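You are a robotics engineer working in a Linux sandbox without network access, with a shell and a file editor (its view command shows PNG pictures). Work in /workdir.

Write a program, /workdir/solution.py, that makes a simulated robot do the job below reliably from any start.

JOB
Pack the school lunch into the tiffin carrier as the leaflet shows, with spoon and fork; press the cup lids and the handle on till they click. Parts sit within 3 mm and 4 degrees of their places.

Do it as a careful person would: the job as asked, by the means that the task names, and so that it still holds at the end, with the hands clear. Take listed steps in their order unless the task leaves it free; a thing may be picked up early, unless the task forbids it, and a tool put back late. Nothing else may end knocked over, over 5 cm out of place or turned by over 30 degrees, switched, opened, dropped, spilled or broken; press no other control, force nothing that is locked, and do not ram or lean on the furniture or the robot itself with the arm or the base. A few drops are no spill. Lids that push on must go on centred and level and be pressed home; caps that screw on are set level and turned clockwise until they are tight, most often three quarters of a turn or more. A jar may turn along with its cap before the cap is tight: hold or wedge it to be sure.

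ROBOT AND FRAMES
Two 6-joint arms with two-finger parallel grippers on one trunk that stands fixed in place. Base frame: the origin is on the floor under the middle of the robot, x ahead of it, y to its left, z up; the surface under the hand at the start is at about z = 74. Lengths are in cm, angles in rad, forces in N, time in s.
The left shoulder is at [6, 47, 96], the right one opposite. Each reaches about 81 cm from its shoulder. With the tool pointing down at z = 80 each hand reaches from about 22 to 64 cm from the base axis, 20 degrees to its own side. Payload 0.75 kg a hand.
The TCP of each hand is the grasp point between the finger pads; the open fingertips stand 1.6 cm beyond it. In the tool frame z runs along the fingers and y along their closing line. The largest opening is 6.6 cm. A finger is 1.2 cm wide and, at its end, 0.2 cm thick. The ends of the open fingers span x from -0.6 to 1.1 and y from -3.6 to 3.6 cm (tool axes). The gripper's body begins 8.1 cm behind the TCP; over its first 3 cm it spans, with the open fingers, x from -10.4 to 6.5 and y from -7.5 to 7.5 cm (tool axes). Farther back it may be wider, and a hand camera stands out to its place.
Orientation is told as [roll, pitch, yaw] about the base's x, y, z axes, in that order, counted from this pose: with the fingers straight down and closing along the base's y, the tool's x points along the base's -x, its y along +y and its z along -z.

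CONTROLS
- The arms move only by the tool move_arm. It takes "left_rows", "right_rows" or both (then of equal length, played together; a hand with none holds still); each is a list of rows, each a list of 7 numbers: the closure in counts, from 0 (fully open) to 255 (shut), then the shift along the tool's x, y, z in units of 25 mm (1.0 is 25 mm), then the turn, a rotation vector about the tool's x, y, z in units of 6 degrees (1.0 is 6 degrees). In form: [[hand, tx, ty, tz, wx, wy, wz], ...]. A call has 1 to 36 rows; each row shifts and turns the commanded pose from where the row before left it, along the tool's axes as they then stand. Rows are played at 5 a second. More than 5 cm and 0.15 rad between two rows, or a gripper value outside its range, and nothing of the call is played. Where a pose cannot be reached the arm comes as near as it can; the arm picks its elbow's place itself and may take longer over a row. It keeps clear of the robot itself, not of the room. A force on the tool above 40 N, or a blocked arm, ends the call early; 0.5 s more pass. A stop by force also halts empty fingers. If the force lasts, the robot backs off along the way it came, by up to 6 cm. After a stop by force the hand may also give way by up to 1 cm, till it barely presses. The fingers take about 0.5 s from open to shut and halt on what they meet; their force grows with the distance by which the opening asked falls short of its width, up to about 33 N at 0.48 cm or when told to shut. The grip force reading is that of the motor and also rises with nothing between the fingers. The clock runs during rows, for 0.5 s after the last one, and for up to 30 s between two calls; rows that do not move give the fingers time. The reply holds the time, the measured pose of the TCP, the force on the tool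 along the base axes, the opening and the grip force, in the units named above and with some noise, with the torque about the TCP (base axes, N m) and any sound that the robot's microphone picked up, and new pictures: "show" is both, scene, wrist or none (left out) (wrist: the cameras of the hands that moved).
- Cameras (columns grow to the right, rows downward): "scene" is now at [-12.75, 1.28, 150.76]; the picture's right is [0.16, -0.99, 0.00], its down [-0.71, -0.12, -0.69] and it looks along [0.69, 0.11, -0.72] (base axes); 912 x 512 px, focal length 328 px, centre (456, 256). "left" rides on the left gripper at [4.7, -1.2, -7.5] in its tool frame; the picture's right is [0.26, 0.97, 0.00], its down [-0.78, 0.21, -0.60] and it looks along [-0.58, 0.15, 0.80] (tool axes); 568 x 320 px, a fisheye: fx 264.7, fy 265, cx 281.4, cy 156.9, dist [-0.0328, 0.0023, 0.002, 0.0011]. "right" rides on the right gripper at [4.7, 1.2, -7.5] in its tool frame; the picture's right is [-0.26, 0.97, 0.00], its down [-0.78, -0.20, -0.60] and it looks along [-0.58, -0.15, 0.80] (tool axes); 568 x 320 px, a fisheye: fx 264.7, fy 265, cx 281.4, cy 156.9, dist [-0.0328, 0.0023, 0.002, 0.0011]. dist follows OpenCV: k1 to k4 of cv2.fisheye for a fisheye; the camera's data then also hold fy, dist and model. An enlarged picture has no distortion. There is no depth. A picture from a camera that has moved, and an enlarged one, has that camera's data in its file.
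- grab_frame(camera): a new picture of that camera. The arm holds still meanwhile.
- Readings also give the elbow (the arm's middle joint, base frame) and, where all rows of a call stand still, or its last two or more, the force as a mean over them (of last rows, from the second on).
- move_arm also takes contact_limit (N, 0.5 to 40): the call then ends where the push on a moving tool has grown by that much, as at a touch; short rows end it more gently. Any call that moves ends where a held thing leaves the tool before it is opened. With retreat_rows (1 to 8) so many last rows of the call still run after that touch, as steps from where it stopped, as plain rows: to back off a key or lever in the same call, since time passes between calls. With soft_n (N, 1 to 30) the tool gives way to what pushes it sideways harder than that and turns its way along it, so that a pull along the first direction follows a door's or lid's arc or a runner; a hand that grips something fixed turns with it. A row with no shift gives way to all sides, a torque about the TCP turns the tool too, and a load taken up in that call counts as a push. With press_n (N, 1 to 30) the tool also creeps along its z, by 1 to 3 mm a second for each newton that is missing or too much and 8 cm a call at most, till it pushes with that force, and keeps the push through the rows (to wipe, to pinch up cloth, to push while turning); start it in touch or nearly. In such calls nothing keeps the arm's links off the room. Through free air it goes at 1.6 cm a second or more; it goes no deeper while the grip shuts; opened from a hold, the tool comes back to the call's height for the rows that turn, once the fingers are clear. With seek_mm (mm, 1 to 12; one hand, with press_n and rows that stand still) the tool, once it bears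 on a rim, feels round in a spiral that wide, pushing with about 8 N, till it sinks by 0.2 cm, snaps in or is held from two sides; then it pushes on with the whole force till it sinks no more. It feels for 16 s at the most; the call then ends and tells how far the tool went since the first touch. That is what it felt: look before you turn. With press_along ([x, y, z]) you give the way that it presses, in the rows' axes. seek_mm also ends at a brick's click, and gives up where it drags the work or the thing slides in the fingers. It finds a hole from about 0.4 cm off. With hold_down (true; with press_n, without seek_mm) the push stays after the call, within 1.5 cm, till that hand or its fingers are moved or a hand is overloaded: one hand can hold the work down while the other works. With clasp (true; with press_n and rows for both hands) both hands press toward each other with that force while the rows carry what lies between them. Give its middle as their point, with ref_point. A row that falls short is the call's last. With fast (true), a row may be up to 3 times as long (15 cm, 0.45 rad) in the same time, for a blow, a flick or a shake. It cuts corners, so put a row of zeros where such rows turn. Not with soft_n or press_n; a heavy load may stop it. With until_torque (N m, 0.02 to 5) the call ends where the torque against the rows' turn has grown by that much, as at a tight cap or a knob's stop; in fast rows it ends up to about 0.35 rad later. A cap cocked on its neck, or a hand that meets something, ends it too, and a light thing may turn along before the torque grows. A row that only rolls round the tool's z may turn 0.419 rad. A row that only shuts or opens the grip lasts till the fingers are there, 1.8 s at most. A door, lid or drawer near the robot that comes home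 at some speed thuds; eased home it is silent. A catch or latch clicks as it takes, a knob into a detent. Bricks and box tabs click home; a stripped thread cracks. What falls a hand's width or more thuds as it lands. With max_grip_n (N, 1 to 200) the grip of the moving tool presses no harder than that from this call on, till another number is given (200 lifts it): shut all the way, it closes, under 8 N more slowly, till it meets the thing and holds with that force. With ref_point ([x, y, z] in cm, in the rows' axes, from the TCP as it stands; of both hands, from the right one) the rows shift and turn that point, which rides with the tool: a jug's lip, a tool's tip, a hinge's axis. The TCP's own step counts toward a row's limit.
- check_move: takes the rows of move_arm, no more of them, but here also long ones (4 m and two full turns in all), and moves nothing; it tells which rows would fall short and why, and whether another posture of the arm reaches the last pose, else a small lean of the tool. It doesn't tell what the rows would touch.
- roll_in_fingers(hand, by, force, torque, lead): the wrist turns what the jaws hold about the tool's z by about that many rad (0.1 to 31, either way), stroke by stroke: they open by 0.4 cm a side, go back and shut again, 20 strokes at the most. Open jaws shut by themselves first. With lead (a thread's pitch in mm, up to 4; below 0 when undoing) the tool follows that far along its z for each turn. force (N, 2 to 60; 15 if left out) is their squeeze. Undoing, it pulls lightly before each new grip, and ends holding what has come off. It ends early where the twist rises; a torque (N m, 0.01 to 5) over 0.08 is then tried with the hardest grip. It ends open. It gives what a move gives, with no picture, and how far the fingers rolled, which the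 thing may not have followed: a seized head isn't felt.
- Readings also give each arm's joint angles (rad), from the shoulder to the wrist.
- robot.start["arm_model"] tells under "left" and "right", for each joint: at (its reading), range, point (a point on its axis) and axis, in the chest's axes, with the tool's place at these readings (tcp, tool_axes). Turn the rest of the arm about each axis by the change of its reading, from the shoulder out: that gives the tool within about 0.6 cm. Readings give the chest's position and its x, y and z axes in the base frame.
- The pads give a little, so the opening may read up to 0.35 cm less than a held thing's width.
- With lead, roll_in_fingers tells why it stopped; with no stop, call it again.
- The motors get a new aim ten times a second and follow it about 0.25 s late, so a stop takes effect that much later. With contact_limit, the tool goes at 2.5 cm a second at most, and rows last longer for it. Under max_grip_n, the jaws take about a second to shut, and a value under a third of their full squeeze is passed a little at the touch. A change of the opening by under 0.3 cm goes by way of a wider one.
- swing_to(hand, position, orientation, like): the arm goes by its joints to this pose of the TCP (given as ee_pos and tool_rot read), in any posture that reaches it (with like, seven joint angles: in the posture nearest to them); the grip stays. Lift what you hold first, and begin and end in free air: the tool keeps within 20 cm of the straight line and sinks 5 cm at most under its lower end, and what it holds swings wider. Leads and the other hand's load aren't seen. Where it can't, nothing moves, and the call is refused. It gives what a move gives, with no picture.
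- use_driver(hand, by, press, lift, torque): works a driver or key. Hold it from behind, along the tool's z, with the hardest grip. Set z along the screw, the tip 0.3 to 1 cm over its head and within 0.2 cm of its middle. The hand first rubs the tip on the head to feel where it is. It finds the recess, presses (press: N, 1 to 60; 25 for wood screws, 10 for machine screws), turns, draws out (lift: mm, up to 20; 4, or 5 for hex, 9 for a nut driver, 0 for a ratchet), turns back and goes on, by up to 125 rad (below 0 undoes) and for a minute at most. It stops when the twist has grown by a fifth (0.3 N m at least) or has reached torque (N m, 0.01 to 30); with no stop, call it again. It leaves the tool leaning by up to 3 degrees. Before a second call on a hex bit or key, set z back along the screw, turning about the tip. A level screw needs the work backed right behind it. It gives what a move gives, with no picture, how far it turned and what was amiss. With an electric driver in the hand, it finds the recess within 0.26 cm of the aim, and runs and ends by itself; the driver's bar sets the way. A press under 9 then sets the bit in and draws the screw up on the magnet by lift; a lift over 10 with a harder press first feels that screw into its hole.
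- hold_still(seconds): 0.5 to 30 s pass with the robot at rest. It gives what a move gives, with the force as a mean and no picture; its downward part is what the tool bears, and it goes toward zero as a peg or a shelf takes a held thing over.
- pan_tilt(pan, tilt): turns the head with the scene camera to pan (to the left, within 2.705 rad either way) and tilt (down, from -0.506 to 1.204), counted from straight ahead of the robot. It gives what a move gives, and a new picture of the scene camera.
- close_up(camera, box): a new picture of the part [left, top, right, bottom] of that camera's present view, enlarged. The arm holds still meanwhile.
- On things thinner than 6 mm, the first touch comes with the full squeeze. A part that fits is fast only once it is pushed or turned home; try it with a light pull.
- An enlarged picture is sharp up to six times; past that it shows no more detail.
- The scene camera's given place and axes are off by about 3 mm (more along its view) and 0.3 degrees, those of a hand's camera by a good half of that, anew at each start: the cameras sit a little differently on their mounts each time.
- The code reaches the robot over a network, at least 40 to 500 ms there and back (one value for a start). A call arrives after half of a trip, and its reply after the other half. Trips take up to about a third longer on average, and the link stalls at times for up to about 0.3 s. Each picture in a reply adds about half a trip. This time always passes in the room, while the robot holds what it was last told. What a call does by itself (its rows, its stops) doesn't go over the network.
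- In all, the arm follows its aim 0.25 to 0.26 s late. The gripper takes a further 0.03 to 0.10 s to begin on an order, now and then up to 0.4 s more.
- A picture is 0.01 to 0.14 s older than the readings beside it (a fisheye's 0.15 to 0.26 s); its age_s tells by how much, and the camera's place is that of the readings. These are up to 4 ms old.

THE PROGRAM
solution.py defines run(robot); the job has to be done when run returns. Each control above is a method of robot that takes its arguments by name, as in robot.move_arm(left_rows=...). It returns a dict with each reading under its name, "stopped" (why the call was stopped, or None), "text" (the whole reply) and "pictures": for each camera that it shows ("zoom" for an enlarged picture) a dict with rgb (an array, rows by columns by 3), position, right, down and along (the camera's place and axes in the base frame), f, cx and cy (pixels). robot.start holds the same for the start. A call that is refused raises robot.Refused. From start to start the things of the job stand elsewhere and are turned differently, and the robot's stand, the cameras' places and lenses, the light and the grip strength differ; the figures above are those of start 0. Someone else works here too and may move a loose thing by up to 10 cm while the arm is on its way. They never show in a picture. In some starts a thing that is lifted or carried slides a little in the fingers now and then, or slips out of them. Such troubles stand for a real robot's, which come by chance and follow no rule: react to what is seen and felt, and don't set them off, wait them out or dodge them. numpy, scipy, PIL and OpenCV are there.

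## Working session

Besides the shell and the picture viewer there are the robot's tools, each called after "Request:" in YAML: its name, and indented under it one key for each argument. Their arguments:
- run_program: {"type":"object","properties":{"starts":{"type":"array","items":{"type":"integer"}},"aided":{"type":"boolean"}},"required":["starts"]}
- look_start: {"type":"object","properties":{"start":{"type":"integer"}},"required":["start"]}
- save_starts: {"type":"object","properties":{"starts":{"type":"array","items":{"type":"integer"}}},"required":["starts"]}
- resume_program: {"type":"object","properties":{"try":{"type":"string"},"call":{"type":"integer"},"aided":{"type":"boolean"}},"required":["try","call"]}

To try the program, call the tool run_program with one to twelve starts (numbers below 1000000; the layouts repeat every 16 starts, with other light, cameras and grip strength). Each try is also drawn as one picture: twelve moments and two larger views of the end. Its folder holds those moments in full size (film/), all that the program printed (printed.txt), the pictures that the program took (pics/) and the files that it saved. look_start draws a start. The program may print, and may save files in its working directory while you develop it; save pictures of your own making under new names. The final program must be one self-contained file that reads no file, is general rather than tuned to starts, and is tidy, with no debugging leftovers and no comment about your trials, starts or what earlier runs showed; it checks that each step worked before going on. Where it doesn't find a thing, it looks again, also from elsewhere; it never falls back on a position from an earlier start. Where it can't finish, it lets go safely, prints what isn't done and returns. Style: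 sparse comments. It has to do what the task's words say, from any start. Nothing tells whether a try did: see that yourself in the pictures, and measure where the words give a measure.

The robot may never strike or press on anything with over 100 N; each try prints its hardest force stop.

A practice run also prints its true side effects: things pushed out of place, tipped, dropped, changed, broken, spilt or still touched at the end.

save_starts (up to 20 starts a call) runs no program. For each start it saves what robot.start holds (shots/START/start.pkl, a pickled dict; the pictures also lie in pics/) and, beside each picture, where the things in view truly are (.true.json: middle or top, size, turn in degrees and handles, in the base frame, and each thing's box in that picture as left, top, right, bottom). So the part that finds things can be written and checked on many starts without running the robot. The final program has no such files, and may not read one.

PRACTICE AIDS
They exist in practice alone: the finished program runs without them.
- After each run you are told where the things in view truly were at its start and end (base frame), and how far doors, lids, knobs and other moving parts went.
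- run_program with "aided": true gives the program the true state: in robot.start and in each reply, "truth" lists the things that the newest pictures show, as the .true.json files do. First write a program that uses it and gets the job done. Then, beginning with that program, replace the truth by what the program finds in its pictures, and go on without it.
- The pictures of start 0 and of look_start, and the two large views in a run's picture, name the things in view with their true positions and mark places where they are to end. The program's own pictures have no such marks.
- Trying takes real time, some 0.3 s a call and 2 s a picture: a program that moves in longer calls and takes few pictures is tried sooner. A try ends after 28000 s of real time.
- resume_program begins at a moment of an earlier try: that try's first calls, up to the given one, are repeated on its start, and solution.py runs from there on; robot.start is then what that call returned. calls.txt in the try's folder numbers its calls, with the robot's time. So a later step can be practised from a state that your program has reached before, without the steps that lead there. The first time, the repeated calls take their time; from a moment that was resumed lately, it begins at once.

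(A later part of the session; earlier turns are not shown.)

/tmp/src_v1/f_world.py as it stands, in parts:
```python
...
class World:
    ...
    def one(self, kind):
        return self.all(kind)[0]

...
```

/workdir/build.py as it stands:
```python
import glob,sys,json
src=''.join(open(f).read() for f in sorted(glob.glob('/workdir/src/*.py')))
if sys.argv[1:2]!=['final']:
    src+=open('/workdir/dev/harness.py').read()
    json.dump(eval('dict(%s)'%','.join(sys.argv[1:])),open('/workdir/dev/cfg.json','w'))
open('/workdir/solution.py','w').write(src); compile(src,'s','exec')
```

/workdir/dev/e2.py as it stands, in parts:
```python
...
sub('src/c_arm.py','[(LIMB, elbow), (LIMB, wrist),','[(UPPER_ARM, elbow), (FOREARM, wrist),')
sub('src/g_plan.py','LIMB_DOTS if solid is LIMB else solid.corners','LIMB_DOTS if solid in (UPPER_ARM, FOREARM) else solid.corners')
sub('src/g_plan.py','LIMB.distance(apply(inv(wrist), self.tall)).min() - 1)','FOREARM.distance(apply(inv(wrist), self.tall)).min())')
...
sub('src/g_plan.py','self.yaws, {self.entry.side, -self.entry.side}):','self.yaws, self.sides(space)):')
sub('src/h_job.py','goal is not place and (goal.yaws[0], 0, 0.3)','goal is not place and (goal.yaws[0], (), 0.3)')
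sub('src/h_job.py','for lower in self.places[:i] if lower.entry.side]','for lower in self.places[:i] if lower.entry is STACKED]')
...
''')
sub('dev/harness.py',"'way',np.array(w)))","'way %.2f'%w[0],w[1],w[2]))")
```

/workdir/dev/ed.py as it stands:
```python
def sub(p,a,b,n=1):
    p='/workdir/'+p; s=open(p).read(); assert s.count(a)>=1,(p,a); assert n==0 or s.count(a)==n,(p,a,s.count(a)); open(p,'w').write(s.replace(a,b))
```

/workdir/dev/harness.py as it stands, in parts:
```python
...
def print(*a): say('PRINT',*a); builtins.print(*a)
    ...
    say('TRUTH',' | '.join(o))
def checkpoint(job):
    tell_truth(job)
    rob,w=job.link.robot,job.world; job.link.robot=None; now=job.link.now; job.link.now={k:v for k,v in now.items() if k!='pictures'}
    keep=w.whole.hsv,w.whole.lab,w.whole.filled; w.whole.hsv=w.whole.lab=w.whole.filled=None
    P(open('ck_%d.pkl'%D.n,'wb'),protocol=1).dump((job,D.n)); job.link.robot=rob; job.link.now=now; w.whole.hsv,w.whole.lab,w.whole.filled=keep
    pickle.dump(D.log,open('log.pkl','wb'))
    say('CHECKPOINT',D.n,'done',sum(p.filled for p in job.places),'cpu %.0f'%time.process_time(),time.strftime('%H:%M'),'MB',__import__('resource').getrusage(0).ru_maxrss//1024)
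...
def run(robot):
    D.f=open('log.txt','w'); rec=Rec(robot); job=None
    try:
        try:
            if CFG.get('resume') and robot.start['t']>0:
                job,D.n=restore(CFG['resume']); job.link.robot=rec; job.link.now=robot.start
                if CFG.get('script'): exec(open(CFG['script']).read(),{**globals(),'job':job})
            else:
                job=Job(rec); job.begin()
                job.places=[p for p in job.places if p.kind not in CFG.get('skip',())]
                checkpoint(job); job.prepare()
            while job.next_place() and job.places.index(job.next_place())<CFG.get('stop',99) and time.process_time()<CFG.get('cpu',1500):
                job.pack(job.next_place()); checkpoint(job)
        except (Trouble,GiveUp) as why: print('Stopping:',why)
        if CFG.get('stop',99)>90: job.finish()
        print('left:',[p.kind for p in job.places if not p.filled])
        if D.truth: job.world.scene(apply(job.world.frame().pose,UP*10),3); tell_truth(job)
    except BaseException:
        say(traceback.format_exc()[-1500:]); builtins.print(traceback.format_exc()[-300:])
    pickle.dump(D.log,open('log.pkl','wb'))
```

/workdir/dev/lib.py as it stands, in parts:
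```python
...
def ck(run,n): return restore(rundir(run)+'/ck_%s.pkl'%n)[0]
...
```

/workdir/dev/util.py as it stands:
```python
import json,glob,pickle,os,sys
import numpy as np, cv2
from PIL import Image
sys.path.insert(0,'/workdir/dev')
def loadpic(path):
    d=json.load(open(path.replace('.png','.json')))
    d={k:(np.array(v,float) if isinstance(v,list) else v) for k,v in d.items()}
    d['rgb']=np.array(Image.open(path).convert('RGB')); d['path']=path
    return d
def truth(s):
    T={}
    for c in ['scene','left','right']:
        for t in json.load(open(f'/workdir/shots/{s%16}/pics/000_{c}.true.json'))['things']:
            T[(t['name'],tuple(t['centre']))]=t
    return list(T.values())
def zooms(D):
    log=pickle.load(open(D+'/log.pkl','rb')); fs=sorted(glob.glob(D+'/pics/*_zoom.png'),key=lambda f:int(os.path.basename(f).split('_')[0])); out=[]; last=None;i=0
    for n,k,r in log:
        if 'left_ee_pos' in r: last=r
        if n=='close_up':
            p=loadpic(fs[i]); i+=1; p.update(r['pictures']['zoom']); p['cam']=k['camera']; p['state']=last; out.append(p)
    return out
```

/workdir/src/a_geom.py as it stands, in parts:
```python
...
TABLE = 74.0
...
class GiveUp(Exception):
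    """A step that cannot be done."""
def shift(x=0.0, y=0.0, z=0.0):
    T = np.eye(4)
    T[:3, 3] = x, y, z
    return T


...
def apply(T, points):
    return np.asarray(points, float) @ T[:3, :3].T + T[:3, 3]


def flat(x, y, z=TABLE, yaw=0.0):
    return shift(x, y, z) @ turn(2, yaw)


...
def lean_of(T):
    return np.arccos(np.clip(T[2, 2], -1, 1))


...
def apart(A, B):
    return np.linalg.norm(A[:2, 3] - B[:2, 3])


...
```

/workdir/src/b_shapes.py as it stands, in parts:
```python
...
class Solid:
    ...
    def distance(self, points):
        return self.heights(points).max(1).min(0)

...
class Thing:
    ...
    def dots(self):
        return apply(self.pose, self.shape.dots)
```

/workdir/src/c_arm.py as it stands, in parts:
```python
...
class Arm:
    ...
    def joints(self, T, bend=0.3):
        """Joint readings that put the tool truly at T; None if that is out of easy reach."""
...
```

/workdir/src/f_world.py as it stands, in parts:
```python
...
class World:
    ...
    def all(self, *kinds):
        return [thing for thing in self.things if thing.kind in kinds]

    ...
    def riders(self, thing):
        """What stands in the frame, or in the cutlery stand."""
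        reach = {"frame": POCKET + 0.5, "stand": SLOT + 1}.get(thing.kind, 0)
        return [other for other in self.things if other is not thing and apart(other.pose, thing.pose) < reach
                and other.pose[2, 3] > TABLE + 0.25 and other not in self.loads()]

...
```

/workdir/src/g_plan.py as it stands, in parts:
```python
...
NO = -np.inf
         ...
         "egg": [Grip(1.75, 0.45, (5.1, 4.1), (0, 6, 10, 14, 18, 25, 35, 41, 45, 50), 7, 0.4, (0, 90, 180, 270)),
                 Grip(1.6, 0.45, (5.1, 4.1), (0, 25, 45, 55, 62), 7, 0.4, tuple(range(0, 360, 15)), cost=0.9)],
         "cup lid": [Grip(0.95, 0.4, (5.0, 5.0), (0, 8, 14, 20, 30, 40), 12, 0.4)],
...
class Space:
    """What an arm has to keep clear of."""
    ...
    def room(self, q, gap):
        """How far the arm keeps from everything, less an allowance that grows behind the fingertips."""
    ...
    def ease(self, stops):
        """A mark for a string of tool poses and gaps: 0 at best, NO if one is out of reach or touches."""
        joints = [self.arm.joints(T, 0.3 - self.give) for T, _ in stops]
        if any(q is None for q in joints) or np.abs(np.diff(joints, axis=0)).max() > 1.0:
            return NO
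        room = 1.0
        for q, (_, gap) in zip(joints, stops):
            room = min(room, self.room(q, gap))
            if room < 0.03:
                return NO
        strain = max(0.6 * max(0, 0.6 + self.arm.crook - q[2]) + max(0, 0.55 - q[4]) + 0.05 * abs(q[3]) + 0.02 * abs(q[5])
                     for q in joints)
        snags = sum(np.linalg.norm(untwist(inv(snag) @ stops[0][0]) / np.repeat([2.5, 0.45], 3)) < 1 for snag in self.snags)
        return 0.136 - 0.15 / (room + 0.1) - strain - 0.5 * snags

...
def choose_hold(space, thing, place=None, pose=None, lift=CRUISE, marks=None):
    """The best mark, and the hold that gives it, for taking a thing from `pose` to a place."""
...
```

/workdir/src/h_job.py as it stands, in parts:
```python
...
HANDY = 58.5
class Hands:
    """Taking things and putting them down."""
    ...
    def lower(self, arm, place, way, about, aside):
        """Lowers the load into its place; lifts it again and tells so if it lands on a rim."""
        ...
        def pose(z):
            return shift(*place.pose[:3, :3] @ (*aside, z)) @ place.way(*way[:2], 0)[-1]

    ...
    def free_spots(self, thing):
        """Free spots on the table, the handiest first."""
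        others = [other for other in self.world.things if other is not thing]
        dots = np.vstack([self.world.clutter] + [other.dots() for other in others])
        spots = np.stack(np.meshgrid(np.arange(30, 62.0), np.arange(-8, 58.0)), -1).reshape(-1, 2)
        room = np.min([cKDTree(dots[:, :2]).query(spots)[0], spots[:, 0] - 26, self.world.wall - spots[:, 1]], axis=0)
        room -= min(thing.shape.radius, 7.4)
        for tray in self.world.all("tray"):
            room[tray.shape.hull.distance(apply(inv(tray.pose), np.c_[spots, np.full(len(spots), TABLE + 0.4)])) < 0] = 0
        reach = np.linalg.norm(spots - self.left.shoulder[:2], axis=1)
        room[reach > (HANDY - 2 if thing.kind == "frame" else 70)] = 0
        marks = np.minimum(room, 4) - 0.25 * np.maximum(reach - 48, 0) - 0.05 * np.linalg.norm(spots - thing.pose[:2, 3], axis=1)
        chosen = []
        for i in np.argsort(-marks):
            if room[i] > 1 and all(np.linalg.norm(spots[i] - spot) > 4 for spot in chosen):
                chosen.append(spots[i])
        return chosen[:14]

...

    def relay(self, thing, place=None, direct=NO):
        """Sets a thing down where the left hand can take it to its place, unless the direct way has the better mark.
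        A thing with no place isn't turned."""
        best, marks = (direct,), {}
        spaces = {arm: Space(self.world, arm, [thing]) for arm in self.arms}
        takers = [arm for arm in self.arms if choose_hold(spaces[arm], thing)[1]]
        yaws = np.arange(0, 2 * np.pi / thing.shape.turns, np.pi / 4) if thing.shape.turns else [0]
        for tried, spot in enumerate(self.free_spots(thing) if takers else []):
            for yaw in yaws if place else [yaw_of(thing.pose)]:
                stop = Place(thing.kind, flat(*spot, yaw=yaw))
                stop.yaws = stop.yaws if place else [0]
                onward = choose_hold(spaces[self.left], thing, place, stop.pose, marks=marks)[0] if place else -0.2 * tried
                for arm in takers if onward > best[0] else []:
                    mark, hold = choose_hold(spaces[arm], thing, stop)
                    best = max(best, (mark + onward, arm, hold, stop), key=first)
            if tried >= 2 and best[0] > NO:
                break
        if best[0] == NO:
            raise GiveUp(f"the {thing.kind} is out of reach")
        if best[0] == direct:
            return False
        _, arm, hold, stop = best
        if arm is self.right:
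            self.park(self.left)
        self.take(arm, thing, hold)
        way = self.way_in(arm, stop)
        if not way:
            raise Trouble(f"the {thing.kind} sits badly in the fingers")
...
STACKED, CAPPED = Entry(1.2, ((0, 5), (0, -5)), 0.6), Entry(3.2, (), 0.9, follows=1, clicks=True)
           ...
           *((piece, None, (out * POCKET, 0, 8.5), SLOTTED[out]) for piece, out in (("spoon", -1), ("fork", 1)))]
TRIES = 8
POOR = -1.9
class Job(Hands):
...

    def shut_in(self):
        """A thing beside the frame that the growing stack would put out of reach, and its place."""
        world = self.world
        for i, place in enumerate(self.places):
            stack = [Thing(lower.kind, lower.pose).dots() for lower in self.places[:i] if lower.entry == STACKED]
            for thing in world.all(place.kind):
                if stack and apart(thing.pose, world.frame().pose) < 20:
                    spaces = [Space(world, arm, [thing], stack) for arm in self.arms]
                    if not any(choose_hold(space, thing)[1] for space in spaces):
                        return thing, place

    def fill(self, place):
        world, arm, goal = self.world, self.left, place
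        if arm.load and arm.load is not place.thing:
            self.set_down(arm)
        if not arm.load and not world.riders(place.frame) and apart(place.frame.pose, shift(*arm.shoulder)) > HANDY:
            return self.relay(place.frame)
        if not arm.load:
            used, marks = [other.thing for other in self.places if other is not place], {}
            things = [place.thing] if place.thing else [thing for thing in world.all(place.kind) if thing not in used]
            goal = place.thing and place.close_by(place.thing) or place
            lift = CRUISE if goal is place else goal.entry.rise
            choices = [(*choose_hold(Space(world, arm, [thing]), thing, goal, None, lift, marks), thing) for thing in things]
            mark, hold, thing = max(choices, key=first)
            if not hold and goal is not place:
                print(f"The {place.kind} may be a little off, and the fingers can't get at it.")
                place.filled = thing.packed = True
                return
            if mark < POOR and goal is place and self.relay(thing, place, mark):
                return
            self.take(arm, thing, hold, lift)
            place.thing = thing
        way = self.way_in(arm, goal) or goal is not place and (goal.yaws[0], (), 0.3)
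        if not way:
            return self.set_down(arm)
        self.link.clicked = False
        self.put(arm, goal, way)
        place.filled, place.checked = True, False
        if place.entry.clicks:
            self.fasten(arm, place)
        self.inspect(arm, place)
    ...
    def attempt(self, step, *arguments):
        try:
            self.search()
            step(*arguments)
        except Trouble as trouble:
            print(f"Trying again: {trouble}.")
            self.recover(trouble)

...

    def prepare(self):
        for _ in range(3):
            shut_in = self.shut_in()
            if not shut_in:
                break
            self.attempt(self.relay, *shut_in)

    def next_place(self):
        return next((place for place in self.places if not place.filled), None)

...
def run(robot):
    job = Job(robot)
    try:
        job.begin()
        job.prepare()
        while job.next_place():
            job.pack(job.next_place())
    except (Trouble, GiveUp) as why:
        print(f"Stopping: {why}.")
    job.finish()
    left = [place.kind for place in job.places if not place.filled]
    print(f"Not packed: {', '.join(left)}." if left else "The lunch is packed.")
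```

```bash
cd /workdir/dev; export OMP_NUM_THREADS=1 OPENBLAS_NUM_THREADS=1; cat > /tmp/e1.py <<'EOF'
from ed import sub
H='src/h_job.py'
sub(H,'''        for tray in self.world.all("tray"):
            room[tray.shape.hull.distance(apply(inv(tray.pose), np.c_[spots, np.full(len(spots), TABLE + 0.4)])) < 0] = 0
''','''        for other in others:
            room[other.shape.hull.distance(apply(inv(other.pose), np.c_[spots, np.full(len(spots), TABLE + 0.4)])) < 0] = 0
''')
sub(H,'''        marks = np.minimum(room, 4) - 0.25 * np.maximum(reach - 48, 0) - 0.05 * np.linalg.norm(spots - thing.pose[:2, 3], axis=1)
''','''        marks = np.minimum(room, 4) - 0.25 * np.maximum(reach - 48, 0) - 0.05 * np.linalg.norm(spots - thing.pose[:2, 3], axis=1)
        if thing.kind != "frame":
            marks -= 0.5 * np.maximum(16 - np.linalg.norm(spots - self.world.frame().pose[:2, 3], axis=1), 0)
''')
sub(H,'''    def relay(self, thing, place=None, direct=NO):
        """Sets a thing down where the left hand can take it to its place, unless the direct way has the better mark.
        A thing with no place isn't turned."""
        best, marks = (direct,), {}
        spaces = {arm: Space(self.world, arm, [thing]) for arm in self.arms}
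        takers = [arm for arm in self.arms if choose_hold(spaces[arm], thing)[1]]
''','''    def takers(self, thing, stack=(), give=0.0):
        """The spaces of the arms that can get at a thing."""
        spaces = (Space(self.world, arm, [thing], stack, give) for arm in self.arms)
        return [space for space in spaces if choose_hold(space, thing)[1]]

    def relay(self, thing, place=None, direct=NO, stack=()):
        """Sets a thing down where the left hand can take it to its place past the stack, and tells whether it did so:
        not if there is no way with a better mark than the direct one. A thing with no place isn't turned."""
        best, marks, later = (direct,), {}, Space(self.world, self.left, [thing], stack)
        takers = self.takers(thing) or self.takers(thing, give=0.3)
''')
sub(H,'''                onward = choose_hold(spaces[self.left], thing, place, stop.pose, marks=marks)[0] if place else -0.2 * tried
                for arm in takers if onward > best[0] else []:
                    mark, hold = choose_hold(spaces[arm], thing, stop)
                    best = max(best, (mark + onward, arm, hold, stop), key=first)
''','''                onward = choose_hold(later, thing, place, stop.pose, marks=marks)[0] if place else -0.2 * tried
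                for space in takers if onward > best[0] else []:
                    mark, hold = choose_hold(space, thing, stop)
                    best = max(best, (mark + onward, space.arm, hold, stop), key=first)
''')
sub(H,'''        if best[0] == NO:
            raise GiveUp(f"the {thing.kind} is out of reach")
''','')
sub(H,'''    def shut_in(self):
        """A thing beside the frame that the growing stack would put out of reach, and its place."""
        world = self.world
        for i, place in enumerate(self.places):
            stack = [Thing(lower.kind, lower.pose).dots() for lower in self.places[:i] if lower.entry == STACKED]
            for thing in world.all(place.kind):
                if stack and apart(thing.pose, world.frame().pose) < 20:
                    spaces = [Space(world, arm, [thing], stack) for arm in self.arms]
                    if not any(choose_hold(space, thing)[1] for space in spaces):
                        return thing, place
''','''    def make_way(self):
        """Fetches a frame that stands too far off, or a thing that the stack would shut in; tells whether it moved one."""
        frame, seen = self.world.frame(), set()
        if not self.world.riders(frame) and apart(frame.pose, shift(*self.left.shoulder)) > HANDY and self.relay(frame):
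            return True
        for i, place in enumerate(self.places):
            stack = [Thing(lower.kind, lower.pose).dots() for lower in self.places[:i] if lower.entry == STACKED and not lower.filled]
            for thing in self.world.all(place.kind):
                if stack and thing not in seen and apart(thing.pose, frame.pose) < 20:
                    seen.add(thing)
                    if not self.takers(thing, stack) and self.relay(thing, place, stack=stack):
                        return True
        return False
''')
sub(H,'''        if not arm.load and not world.riders(place.frame) and apart(place.frame.pose, shift(*arm.shoulder)) > HANDY:
            return self.relay(place.frame)
''','''        if place.entry == STACKED and not place.thing and place.tries < TRIES / 2 and self.make_way():
            return
''')
sub(H,'''                return
            self.take(arm, thing, hold, lift)
''','''                return
            if not hold:
                raise GiveUp(f"the {thing.kind} is out of reach")
            self.take(arm, thing, hold, lift)
''')
sub(H,'''    def prepare(self):
        for _ in range(3):
            shut_in = self.shut_in()
            if not shut_in:
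                break
            self.attempt(self.relay, *shut_in)

''','')
sub(H,'''        job.prepare()
''','')
sub(H,'TRIES = 8','TRIES = 10')
G='src/g_plan.py'
sub(G,'''(0, 25, 45, 55, 62), 7, 0.4, tuple(range(0, 360, 15)), cost=0.9)''','''(0, 15, 25, 30, 35, 40, 45, 55), 7, 0.4, cost=0.9)''')
sub(G,'''self.arm.joints(T, 0.3 - self.give)''','''self.arm.joints(T, 0.3 - self.give * bool(self.arm.load))''')
sub('dev/harness.py','checkpoint(job); job.prepare()','checkpoint(job)')
EOF
PYTHONPATH=. python3 /tmp/e1.py; cat > t53.py <<'EOF'
from lib import *
class Halt(Exception): pass
def take(self,arm,thing,hold,*a): print('  take',arm.side,thing.kind,thing.pose[:3,3],'lean %.0f w %.1f'%(np.degrees(np.pi-lean_of(hold.tool)),hold.width),sys._getframe(1).f_locals.get('best',[0])[0],sys._getframe(1).f_locals['stop'].pose[:2,3] if 'stop' in sys._getframe(1).f_locals else ''); raise Halt
Hands.take=take; Hands.park=lambda *a:None
for run in sys.argv[1:]:
    J=ck(run,27); t0=time.time()
    if '7' in run: J.world.frame().pose=flat(59.8,19.5,74,0-1.59)
    try: J.fill(J.next_place())
    except Halt: pass
    print(run,time.time()-t0)
EOF
python3 t53.py 021_start11 021_start7 021_start0
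```

```text
  take left noodle tin [62.79 40.21 73.94] lean 0 w 0.3 0 
021_start11 7.374889135360718
  take left frame [59.8 19.5 74. ] lean 15 w 0.3 -0.1285042700356261 [57. 23.]
021_start7 0.12511491775512695
  take left noodle tin [58.24 38.17 73.94] lean 0 w 0.3 0 
021_start0 7.265788555145264
```

```bash
cd /workdir/dev; export OMP_NUM_THREADS=1 OPENBLAS_NUM_THREADS=1; cat > t52.py <<'EOF'
from lib import *
J=ck('021_start11',27); W=J.world; t=[e for e in W.all('egg') if e.pose[0,3]>65][0]
st=[Thing('noodle tin',J.places[0].pose).dots()]
for s in ((),st):
    m,h=choose_hold(Space(W,J.left,[t],s),t); print(m,h and (np.degrees(np.pi-lean_of(h.tool)),h.width))
    m,h=choose_hold(Space(W,J.left,[t],s),t,J.places[1]); print(m,h and (np.degrees(np.pi-lean_of(h.tool)),h.width))
print(J.free_spots(t))
EOF
python3 t52.py
```

```text
-1.4590766494712788 (np.float64(34.999999999999986), np.float64(4.869291529575939))
-inf None
-1.7548120692396247 (np.float64(34.999999999999986), np.float64(4.869291529575939))
-inf None
[array([55., 47.]), array([34., 22.]), array([34., 11.]), array([43., 30.]), array([39., 23.]), array([31., 43.]), array([51., 10.]), array([33., 57.]), array([48., 30.]), array([44.,  9.]), array([34.,  0.]), array([52., 32.]), array([54., -3.]), array([53.,  6.])]
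```

```bash
cd /workdir/dev; export OMP_NUM_THREADS=1 OPENBLAS_NUM_THREADS=1; cat > /tmp/e1.py <<'EOF'
from ed import sub
H='src/h_job.py'
sub(H,'''    def takers(self, thing, stack=(), give=0.0):''','''    def takers(self, thing, stack=(), give=0.0, least=NO):''')
sub(H,'''if choose_hold(space, thing)[1]]''','''if choose_hold(space, thing)[0] > least]''')
sub(H,'''not self.takers(thing, stack) and''','''not self.takers(thing, stack, least=-1.2) and''')
EOF
PYTHONPATH=. python3 /tmp/e1.py; python3 t53.py 021_start11 021_start0; cd ..; python3 build.py cpu=4000; free -m
```

```text
  take left egg [70.98 20.84 73.97] lean 35 w 4.9 -2.604020565922154 [34. 22.]
021_start11 72.28911209106445
  take left noodle tin [58.24 38.17 73.94] lean 0 w 0.3 0 
021_start0 6.847974061965942
               total        used        free      shared  buff/cache   available
Mem:            3987         358        3522          13         327        3629
Swap:              0           0           0
```

Request:
run_program:
  starts: [11,7,1,2,3,4]
  aided: true

```text
start 11: the program ran to its end; ended at 1738 s after 795 calls; force stops 0; side effects: none; picture: runs/022_start11/film.png
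truly, at the start (base frame, cm): tiffin carrier frame middle [57.5, 23.2, 83.8], turned -92.0 degrees; noodle tin middle [62.2, 40.3, 76.8], turned 90.0 degrees; plain tin middle [61.4, 55.1, 76.8], turned 99.0 degrees; divided tin middle [62.7, 5.8, 76.8], turned 106.0 degrees; tiffin carrier lid middle [63.3, -11.4, 75.4], turned 94.0 degrees; boiled egg half middle [37.3, 16.8, 75.0], turned -161.0 degrees; boiled egg half middle [70.5, 21.0, 75.0], turned -76.0 degrees; sweet rice fritter middle [41.8, 44.2, 75.8], turned -158.0 degrees; sweet rice fritter middle [45.8, 36.0, 75.9], turned -96.0 degrees; sweet rice fritter middle [46.4, 61.5, 75.4], turned -128.0 degrees; sweet rice fritter middle [52.1, 37.7, 75.4], turned -31.0 degrees; stew cup middle [36.8, 28.7, 75.5], turned 113.0 degrees; sauce cup middle [39.9, -14.4, 75.5], turned 29.0 degrees; tiffin spoon middle [37.3, -6.7, 81.1], turned -95.0 degrees; tiffin fork middle [43.7, -7.3, 81.1], turned -95.0 degrees; carrier handle middle [44.2, 19.7, 76.4], turned 90.0 degrees
truly, at the end (base frame, cm): tiffin carrier frame middle [57.6, 23.1, 83.8], turned -91.0 degrees; noodle tin middle [57.7, 23.1, 77.2], turned 142.0 degrees; plain tin middle [57.7, 23.2, 82.2], turned 19.0 degrees; divided tin middle [57.7, 23.2, 87.2], turned 90.0 degrees; tiffin carrier lid middle [57.8, 23.2, 90.8], turned 132.0 degrees; sweet rice fritter middle [55.3, 25.5, 86.6], turned -144.0 degrees; sweet rice fritter middle [55.6, 21.1, 86.6], turned 47.0 degrees; tiffin spoon middle [57.9, 31.0, 89.0], turned -92.0 degrees; tiffin fork middle [57.2, 15.5, 89.0], turned -91.0 degrees; carrier handle middle [57.6, 23.1, 94.7], turned -91.0 degrees; teal cup lid middle [57.5, 20.5, 83.0], turned 130.0 degrees; fine-holed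 die middle [39.4, -33.9, 76.3], turned 90.0 degrees; threaded spindle middle [39.4, -50.0, 79.6], turned 90.0 degrees; wide-holed die middle [39.4, -42.1, 76.3], turned 90.0 degrees; star die middle [39.4, -25.7, 76.3], turned 90.0 degrees; wooden die board middle [39.4, -37.5, 75.8], turned -90.0 degrees
Trying again: the left arm was stopped: stopped in row 4 (left hand): the held thing left the tool; the commanded pose is now the measured one.
Trying again: the fritter is not between the fingers.
Trying again: the left arm was stopped: stopped in row 4 (left hand): the held thing left the tool; the commanded pose is now the measured one.
Trying again: the left arm was stopped: stopped in row 4 (left hand): the held thing left the tool; the commanded pose is now the measured one.
Trying again: the left arm was stopped: stopped in row 4 (left hand): the held thing left the tool; the commanded pose is now the measured one.
Trying again: the left arm was stopped: stopped in row 4 (left hand): the held thing left the tool; the commanded pose is now the measured one.
Trying again: the left arm was stopped: stopped in row 3 (left hand): the held thing left the tool; the commanded pose is now the measured one.
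Trying again: the left arm was stopped: stopped in row 5 (left hand): the held thing left the tool; the commanded pose is now the measured one.
The fritter may be a little off, and the fingers can't get at it.
Trying again: the left arm was stopped: stopped in row 4 (left hand): the held thing left the tool; the commanded pose is now the measured one.
The fritter may be a little off, and the fingers can't get at it.
left: []

start 7: the program ran to its end; ended at 1241 s after 670 calls; force stops 0; side effects: none; picture: runs/022_start7/film.png
truly, at the start (base frame, cm): tiffin carrier frame middle [54.1, 22.6, 83.8], turned -89.0 degrees; noodle tin middle [55.5, 39.5, 76.8], turned 85.0 degrees; plain tin middle [59.5, 53.3, 76.8], turned 89.0 degrees; divided tin middle [57.9, 5.5, 76.8], turned 110.0 degrees; tiffin carrier lid middle [61.2, -11.2, 75.4], turned 89.0 degrees; boiled egg half middle [34.4, 48.6, 75.3], turned -99.0 degrees; boiled egg half middle [33.1, 32.4, 75.0], turned -26.0 degrees; sweet rice fritter middle [28.7, 46.9, 75.4], turned 178.0 degrees; sweet rice fritter middle [34.8, 20.1, 75.4], turned 14.0 degrees; sweet rice fritter middle [48.9, 58.4, 75.4], turned 64.0 degrees; sweet rice fritter middle [40.9, 45.0, 75.8], turned -60.0 degrees; stew cup middle [42.0, 8.7, 75.5], turned 61.0 degrees; sauce cup middle [34.3, -17.3, 75.5], turned -151.0 degrees; tiffin spoon middle [30.8, -9.6, 81.1], turned -89.0 degrees; tiffin fork middle [37.2, -9.5, 81.1], turned -89.0 degrees; carrier handle middle [43.9, 21.6, 76.4], turned -85.0 degrees
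truly, at the end (base frame, cm): tiffin carrier frame middle [55.3, 22.2, 83.8], turned -75.0 degrees; noodle tin middle [55.4, 22.2, 77.2], turned -39.0 degrees; plain tin middle [55.4, 22.1, 82.2], turned 6.0 degrees; divided tin middle [55.4, 22.1, 87.2], turned 105.0 degrees; tiffin carrier lid middle [55.3, 22.2, 90.8], turned -176.0 degrees; tiffin spoon middle [57.0, 15.0, 89.0], turned -75.0 degrees; tiffin fork middle [53.6, 29.6, 89.0], turned -75.0 degrees; carrier handle middle [55.3, 22.2, 94.7], turned -75.0 degrees; fine-holed die middle [34.4, -33.9, 76.3], turned 90.0 degrees; threaded spindle middle [34.4, -50.0, 79.6], turned 90.0 degrees; wide-holed die middle [34.4, -42.1, 76.3], turned 90.0 degrees; star die middle [34.4, -25.7, 76.3], turned 90.0 degrees; wooden die board middle [34.4, -37.5, 75.8], turned -90.0 degrees; brass thumb nut middle [42.4, -31.5, 74.7], turned 90.0 degrees; rice dough roll middle [45.9, -22.0, 77.1], turned 90.0 degrees; three-legged press stand middle [53.8, -37.5, 78.7], turned -90.0 degrees
Trying again: something has been moved.
Trying again: something has been moved.
Trying again: something has been moved.
Trying again: something has been moved.
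Trying again: the frame is not where it was.
Trying again: the frame is not where it was.
Trying again: the spoon has slid in the fingers.
Trying again: the spoon has slid in the fingers.
Trying again: the frame is not where it was.
left: []

start 1: the program ran to its end; ended at 1002 s after 545 calls; force stops 0; side effects: none; picture: runs/022_start1/film.png
truly, at the start (base frame, cm): tiffin carrier frame middle [52.9, 22.5, 83.8], turned -90.0 degrees; noodle tin middle [57.8, 38.8, 76.8], turned 85.0 degrees; plain tin middle [58.9, 55.3, 76.8], turned 63.0 degrees; divided tin middle [57.9, 5.5, 76.8], turned 110.0 degrees; tiffin carrier lid middle [58.0, -11.4, 75.4], turned 94.0 degrees; boiled egg half middle [32.4, 29.3, 75.0], turned -40.0 degrees; boiled egg half middle [41.7, 30.6, 75.0], turned 130.0 degrees; sweet rice fritter middle [35.6, 60.1, 75.4], turned -78.0 degrees; sweet rice fritter middle [29.1, 46.6, 75.4], turned 128.0 degrees; sweet rice fritter middle [45.5, 59.2, 75.4], turned -29.0 degrees; sweet rice fritter middle [42.7, 23.8, 75.4], turned -112.0 degrees; stew cup middle [37.7, 4.9, 75.5], turned 55.0 degrees; sauce cup middle [40.6, 16.8, 75.5], turned 106.0 degrees; tiffin spoon middle [31.7, -7.3, 81.1], turned -99.0 degrees; tiffin fork middle [38.0, -8.4, 81.1], turned -99.0 degrees; carrier handle middle [62.5, 22.2, 76.4], turned 81.0 degrees
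truly, at the end (base frame, cm): tiffin carrier frame middle [52.9, 22.5, 83.8], turned -90.0 degrees; noodle tin middle [52.9, 22.4, 77.2], turned -25.0 degrees; plain tin middle [52.8, 22.4, 82.2], turned -20.0 degrees; divided tin middle [52.8, 22.4, 87.2], turned 87.0 degrees; tiffin carrier lid middle [52.9, 22.4, 90.8], turned 147.0 degrees; tiffin spoon middle [31.7, -7.3, 81.1], turned -99.0 degrees; tiffin fork middle [38.0, -8.4, 81.1], turned -99.0 degrees; carrier handle middle [62.5, 22.2, 76.4], turned 81.0 degrees; fine-holed die middle [34.4, -33.9, 76.3], turned 90.0 degrees; threaded spindle middle [34.4, -50.0, 79.6], turned 90.0 degrees; wide-holed die middle [34.4, -42.1, 76.3], turned 90.0 degrees; star die middle [34.4, -25.7, 76.3], turned 90.0 degrees; wooden die board middle [34.4, -37.5, 75.8], turned -90.0 degrees; brass thumb nut middle [42.4, -31.5, 74.7], turned 90.0 degrees; rice dough roll middle [45.9, -22.0, 77.1], turned 90.0 degrees; three-legged press stand middle [53.8, -37.5, 78.7], turned -90.0 degrees
Trying again: the fritter is not between the fingers.
The fritter may be a little off, and the fingers can't get at it.
The fritter may be a little off, and the fingers can't get at it.
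Trying again: the fritter is not between the fingers.
Trying again: the fritter is not in the fingers.
The fritter may be a little off, and the fingers can't get at it.
Trying again: the right arm was stopped: stopped in row 7 (right hand): the held thing left the tool; the commanded pose is now the measured one.
Stopping: the handle is out of reach
left: ['handle', 'spoon', 'fork']

start 2: the program ran to its end; ended at 1478 s after 832 calls; force stops 0; side effects: none; picture: runs/022_start2/film.png
truly, at the start (base frame, cm): tiffin carrier frame middle [52.9, 22.5, 83.8], turned -90.0 degrees; noodle tin middle [55.1, 38.8, 76.8], turned 94.0 degrees; plain tin middle [57.8, 54.4, 76.8], turned 83.0 degrees; divided tin middle [56.4, 5.9, 76.8], turned 104.0 degrees; tiffin carrier lid middle [59.3, -10.5, 75.4], turned 102.0 degrees; boiled egg half middle [34.5, 38.4, 75.3], turned -90.0 degrees; boiled egg half middle [35.9, 48.8, 75.3], turned -148.0 degrees; sweet rice fritter middle [31.1, 25.8, 75.4], turned -62.0 degrees; sweet rice fritter middle [29.2, 42.3, 75.6], turned 97.0 degrees; sweet rice fritter middle [32.7, 60.1, 75.4], turned -64.0 degrees; sweet rice fritter middle [63.2, 20.8, 75.4], turned -119.0 degrees; stew cup middle [42.6, 10.3, 75.5], turned 68.0 degrees; sauce cup middle [43.8, -0.3, 75.5], turned 78.0 degrees; tiffin spoon middle [35.0, -11.8, 81.1], turned -88.0 degrees; tiffin fork middle [41.4, -11.6, 81.1], turned -88.0 degrees; carrier handle middle [41.7, 22.0, 76.4], turned -100.0 degrees
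truly, at the end (base frame, cm): tiffin carrier frame middle [53.0, 22.4, 83.8], turned -90.0 degrees; noodle tin middle [53.1, 22.4, 77.2], turned 175.0 degrees; plain tin middle [53.2, 22.4, 82.2], turned -1.0 degrees; divided tin middle [53.2, 22.4, 87.2], turned 86.0 degrees; tiffin carrier lid middle [53.3, 22.5, 90.8], turned -180.0 degrees; tiffin spoon middle [35.0, -11.8, 81.1], turned -89.0 degrees; tiffin fork middle [39.2, 6.2, 74.1], turned -111.0 degrees; carrier handle middle [53.0, 22.4, 94.7], turned 90.0 degrees; fine-holed die middle [34.4, -33.9, 76.3], turned 90.0 degrees; threaded spindle middle [34.4, -50.0, 79.6], turned 90.0 degrees; wide-holed die middle [34.4, -42.1, 76.3], turned 90.0 degrees; star die middle [34.4, -25.7, 76.3], turned 90.0 degrees; wooden die board middle [34.4, -37.5, 75.8], turned -90.0 degrees; brass thumb nut middle [42.4, -31.5, 74.7], turned 90.0 degrees; rice dough roll middle [45.9, -22.0, 77.1], turned 90.0 degrees; three-legged press stand middle [53.8, -37.5, 78.7], turned -90.0 degrees
Trying again: the spoon is not between the fingers.
Trying again: the spoon is not between the fingers.
Trying again: the spoon is not between the fingers.
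Trying again: the spoon is not between the fingers.
Trying again: the spoon is not between the fingers.
Trying again: the spoon is not between the fingers.
Trying again: the spoon is not between the fingers.
Trying again: the spoon is not between the fingers.
Trying again: the spoon is not between the fingers.
Stopping: the spoon does not get to its place
left: ['spoon', 'fork']

start 3: the program ran to its end; ended at 1327 s after 696 calls; force stops 0; side effects: none; picture: runs/022_start3/film.png
truly, at the start (base frame, cm): tiffin carrier frame middle [52.9, 22.5, 83.8], turned -90.0 degrees; noodle tin middle [59.5, 38.7, 76.8], turned 89.0 degrees; plain tin middle [56.0, 53.4, 76.8], turned 98.0 degrees; divided tin middle [59.1, 5.7, 76.8], turned 106.0 degrees; tiffin carrier lid middle [59.4, -11.0, 75.4], turned 88.0 degrees; boiled egg half middle [30.5, 30.1, 75.0], turned -145.0 degrees; boiled egg half middle [47.3, 34.8, 75.0], turned -93.0 degrees; sweet rice fritter middle [28.8, 44.6, 75.4], turned 18.0 degrees; sweet rice fritter middle [32.6, 38.1, 75.9], turned 105.0 degrees; sweet rice fritter middle [37.8, 48.5, 75.8], turned -54.0 degrees; sweet rice fritter middle [32.5, 60.0, 75.4], turned -30.0 degrees; stew cup middle [32.7, 2.2, 75.5], turned -165.0 degrees; sauce cup middle [44.4, 5.8, 75.5], turned 37.0 degrees; tiffin spoon middle [34.7, -8.1, 81.1], turned -89.0 degrees; tiffin fork middle [41.1, -8.0, 81.1], turned -89.0 degrees; carrier handle middle [40.6, 23.1, 76.4], turned 85.0 degrees
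truly, at the end (base frame, cm): tiffin carrier frame middle [53.8, 22.6, 83.8], turned -100.0 degrees; noodle tin middle [53.8, 22.6, 77.2], turned 161.0 degrees; plain tin middle [53.9, 22.6, 82.2], turned 12.0 degrees; divided tin middle [53.9, 22.6, 87.2], turned 88.0 degrees; tiffin carrier lid middle [54.0, 22.5, 90.8], turned 134.0 degrees; tiffin spoon middle [64.2, 38.9, 74.2], turned -73.0 degrees; tiffin fork middle [41.2, -8.1, 81.1], turned -88.0 degrees; carrier handle middle [53.8, 22.6, 94.7], turned -100.0 degrees; fine-holed die middle [34.4, -33.9, 76.3], turned 90.0 degrees; threaded spindle middle [34.4, -50.0, 79.6], turned 90.0 degrees; wide-holed die middle [34.4, -42.1, 76.3], turned 90.0 degrees; star die middle [34.4, -25.7, 76.3], turned 90.0 degrees; wooden die board middle [34.4, -37.5, 75.8], turned -90.0 degrees; brass thumb nut middle [42.4, -31.5, 74.7], turned 90.0 degrees; rice dough roll middle [45.9, -22.0, 77.1], turned 90.0 degrees; three-legged press stand middle [53.8, -37.5, 78.7], turned -90.0 degrees
Trying again: the left arm was stopped: stopped in row 9 (left hand): the held thing left the tool; the commanded pose is now the measured one.
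Trying again: the left arm was stopped: stopped in row 6 (left hand): the held thing left the tool; the commanded pose is now the measured one.
Trying again: the fritter is not in the fingers.
Trying again: the fritter is not in the fingers.
The fritter may be a little off, and the fingers can't get at it.
The fritter may be a little off, and the fingers can't get at it.
Trying again: the fritter is not in the fingers.
The fritter may be a little off, and the fingers can't get at it.
The fritter may be a little off, and the fingers can't get at it.
Trying again: the left arm was stopped: stopped in row 6 (left hand): the held thing left the tool; the commanded pose is now the measured one.
Trying again: the fritter is not between the fingers.
The fritter may be a little off, and the fingers can't get at it.
Trying again: the spoon has slid in the fingers.
Trying again: the spoon is not in the fingers.
Trying again: the spoon is not where it was.
Trying again: a straight move is out of reach.
Stopping: the spoon is out of reach
left: ['spoon', 'fork']

start 4: the program ran to its end; ended at 1096 s after 599 calls; force stops 0; side effects: none; picture: runs/022_start4/film.png
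truly, at the start (base frame, cm): tiffin carrier frame middle [52.9, 22.5, 83.8], turned -90.0 degrees; noodle tin middle [59.8, 40.2, 76.8], turned 87.0 degrees; plain tin middle [53.7, 55.7, 76.8], turned 93.0 degrees; divided tin middle [61.1, 5.1, 76.8], turned 102.0 degrees; tiffin carrier lid middle [50.0, -10.0, 75.4], turned 91.0 degrees; boiled egg half middle [48.9, 38.9, 75.0], turned 88.0 degrees; boiled egg half middle [29.5, 26.8, 75.0], turned -84.0 degrees; sweet rice fritter middle [34.5, 53.3, 75.8], turned -73.0 degrees; sweet rice fritter middle [43.7, 28.9, 75.4], turned -165.0 degrees; sweet rice fritter middle [40.6, 57.3, 75.6], turned -60.0 degrees; sweet rice fritter middle [29.1, 35.5, 75.4], turned -84.0 degrees; stew cup middle [39.2, 12.3, 75.5], turned -173.0 degrees; sauce cup middle [32.7, 3.8, 75.5], turned -47.0 degrees; tiffin spoon middle [33.5, -7.8, 81.1], turned -72.0 degrees; tiffin fork middle [39.6, -5.8, 81.1], turned -72.0 degrees; carrier handle middle [36.6, 25.3, 76.4], turned 73.0 degrees
truly, at the end (base frame, cm): tiffin carrier frame middle [52.9, 22.5, 83.8], turned -90.0 degrees; noodle tin middle [52.9, 22.5, 77.2], turned 19.0 degrees; plain tin middle [53.0, 22.5, 82.2], turned 14.0 degrees; divided tin middle [53.0, 22.5, 87.2], turned 90.0 degrees; tiffin carrier lid middle [53.0, 22.5, 90.8], turned 131.0 degrees; tiffin spoon middle [53.0, 30.3, 89.0], turned -90.0 degrees; tiffin fork middle [53.0, 14.9, 89.0], turned -90.0 degrees; carrier handle middle [52.9, 22.5, 94.7], turned 90.0 degrees; fine-holed die middle [34.4, -33.9, 76.3], turned 90.0 degrees; threaded spindle middle [34.4, -50.0, 79.6], turned 90.0 degrees; wide-holed die middle [34.4, -42.1, 76.3], turned 90.0 degrees; star die middle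 [34.4, -25.7, 76.3], turned 90.0 degrees; wooden die board middle [34.4, -37.5, 75.8], turned -90.0 degrees; brass thumb nut middle [42.4, -31.5, 74.7], turned 90.0 degrees; rice dough roll middle [45.9, -22.0, 77.1], turned 90.0 degrees; three-legged press stand middle [53.8, -37.5, 78.7], turned -90.0 degrees
Trying again: something has been moved.
The fritter may be a little off, and the fingers can't get at it.
The fritter may be a little off, and the fingers can't get at it.
left: []
```

```bash
cd /workdir; for s in 11 7 1 2 3 4; do grep CHECKP runs/022_start$s/log.txt | sed -n '1p;$p'; done; grep -E "TAKE|PLACED|PRINT|REPLY|FIND" runs/022_start4/log.txt | cut -c1-200 | sed -n '15,80p'
```

```text
  27   80.0 CHECKPOINT 27 done 0 cpu 36 21:03 MB 490
 793 1732.0 CHECKPOINT 793 done 17 cpu 729 21:56 MB 490
  27   78.1 CHECKPOINT 27 done 0 cpu 36 21:03 MB 492
 668 1234.1 CHECKPOINT 668 done 17 cpu 325 21:41 MB 492
  27   77.4 CHECKPOINT 27 done 0 cpu 37 21:03 MB 500
 543  997.5 CHECKPOINT 543 done 14 cpu 288 21:33 MB 500
  27   79.6 CHECKPOINT 27 done 0 cpu 37 21:03 MB 481
 831 1478.0 CHECKPOINT 831 done 15 cpu 354 21:46 MB 481
  27   76.9 CHECKPOINT 27 done 0 cpu 35 21:04 MB 483
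 694 1320.7 CHECKPOINT 694 done 15 cpu 390 21:44 MB 483
  27   77.5 CHECKPOINT 27 done 0 cpu 36 21:03 MB 491
 597 1089.2 CHECKPOINT 597 done 17 cpu 299 21:35 MB 491
 202  377.7 PLACED stew cup True try 1
 202  377.7 TAKE left cup lid [31.24 13.27 74.  ] lean 8 w 5.0/6.6
 232  427.4 REPLY move_arm None heard: snap
 237  431.8 PLACED cup lid True try 1
 238  456.3 TAKE right cup lid [ 31.57 -17.13  73.99] lean 8 w 5.0/6.6
 263  504.8 TAKE left cup lid [33.  8. 74.] lean 8 w 5.0/6.6
 286  545.7 REPLY move_arm None heard: snap
 292  551.5 PLACED cup lid True try 2
 292  551.5 TAKE left divided tin [61.12  4.73 73.99] lean 30 w 0.3/2.1
 325  599.8 PLACED divided tin True try 1
 325  599.8 TAKE left fritter [28.99 35.22 74.16] lean 15 w 3.3/5.1
 355  670.8 PLACED fritter True try 1
 355  670.8 TAKE left fritter [34.64 53.18 74.37] lean 15 w 3.3/5.1
 386  742.8 PLACED fritter True try 1
 386  742.8 TAKE left fritter [40.8  57.16 74.22] lean 15 w 3.3/5.1
 419  811.1 PLACED fritter False try 1
 419  811.1 PRINT The fritter may be a little off, and the fingers can't get at it.
 419  811.1 TAKE left fritter [43.62 28.63 74.16] lean 15 w 3.3/5.1
 453  879.1 PLACED fritter True try 1
 453  879.1 PRINT The fritter may be a little off, and the fingers can't get at it.
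 454  895.9 TAKE right lid [ 50.05 -10.32  74.  ] lean 15 w 2.6/4.4
 478  932.5 TAKE left lid [36.  8. 74.] lean 0 w 2.6/4.4
 503  967.1 PLACED lid True try 2
 503  967.1 TAKE left handle [36.68 25.16 74.  ] lean 0 w 1.6/3.4
 528  999.0 REPLY move_arm None heard: snap
 533 1003.4 PLACED handle True try 1
 533 1003.4 TAKE left spoon [33.32 -7.8  74.59] lean 30 w 2.8/4.6
 563 1046.6 PLACED spoon True try 1
 563 1046.6 TAKE left fork [39.46 -5.8  74.6 ] lean 30 w 2.2/4.0
 597 1089.2 PLACED fork True try 1
 598 1095.8 PRINT left: []
```

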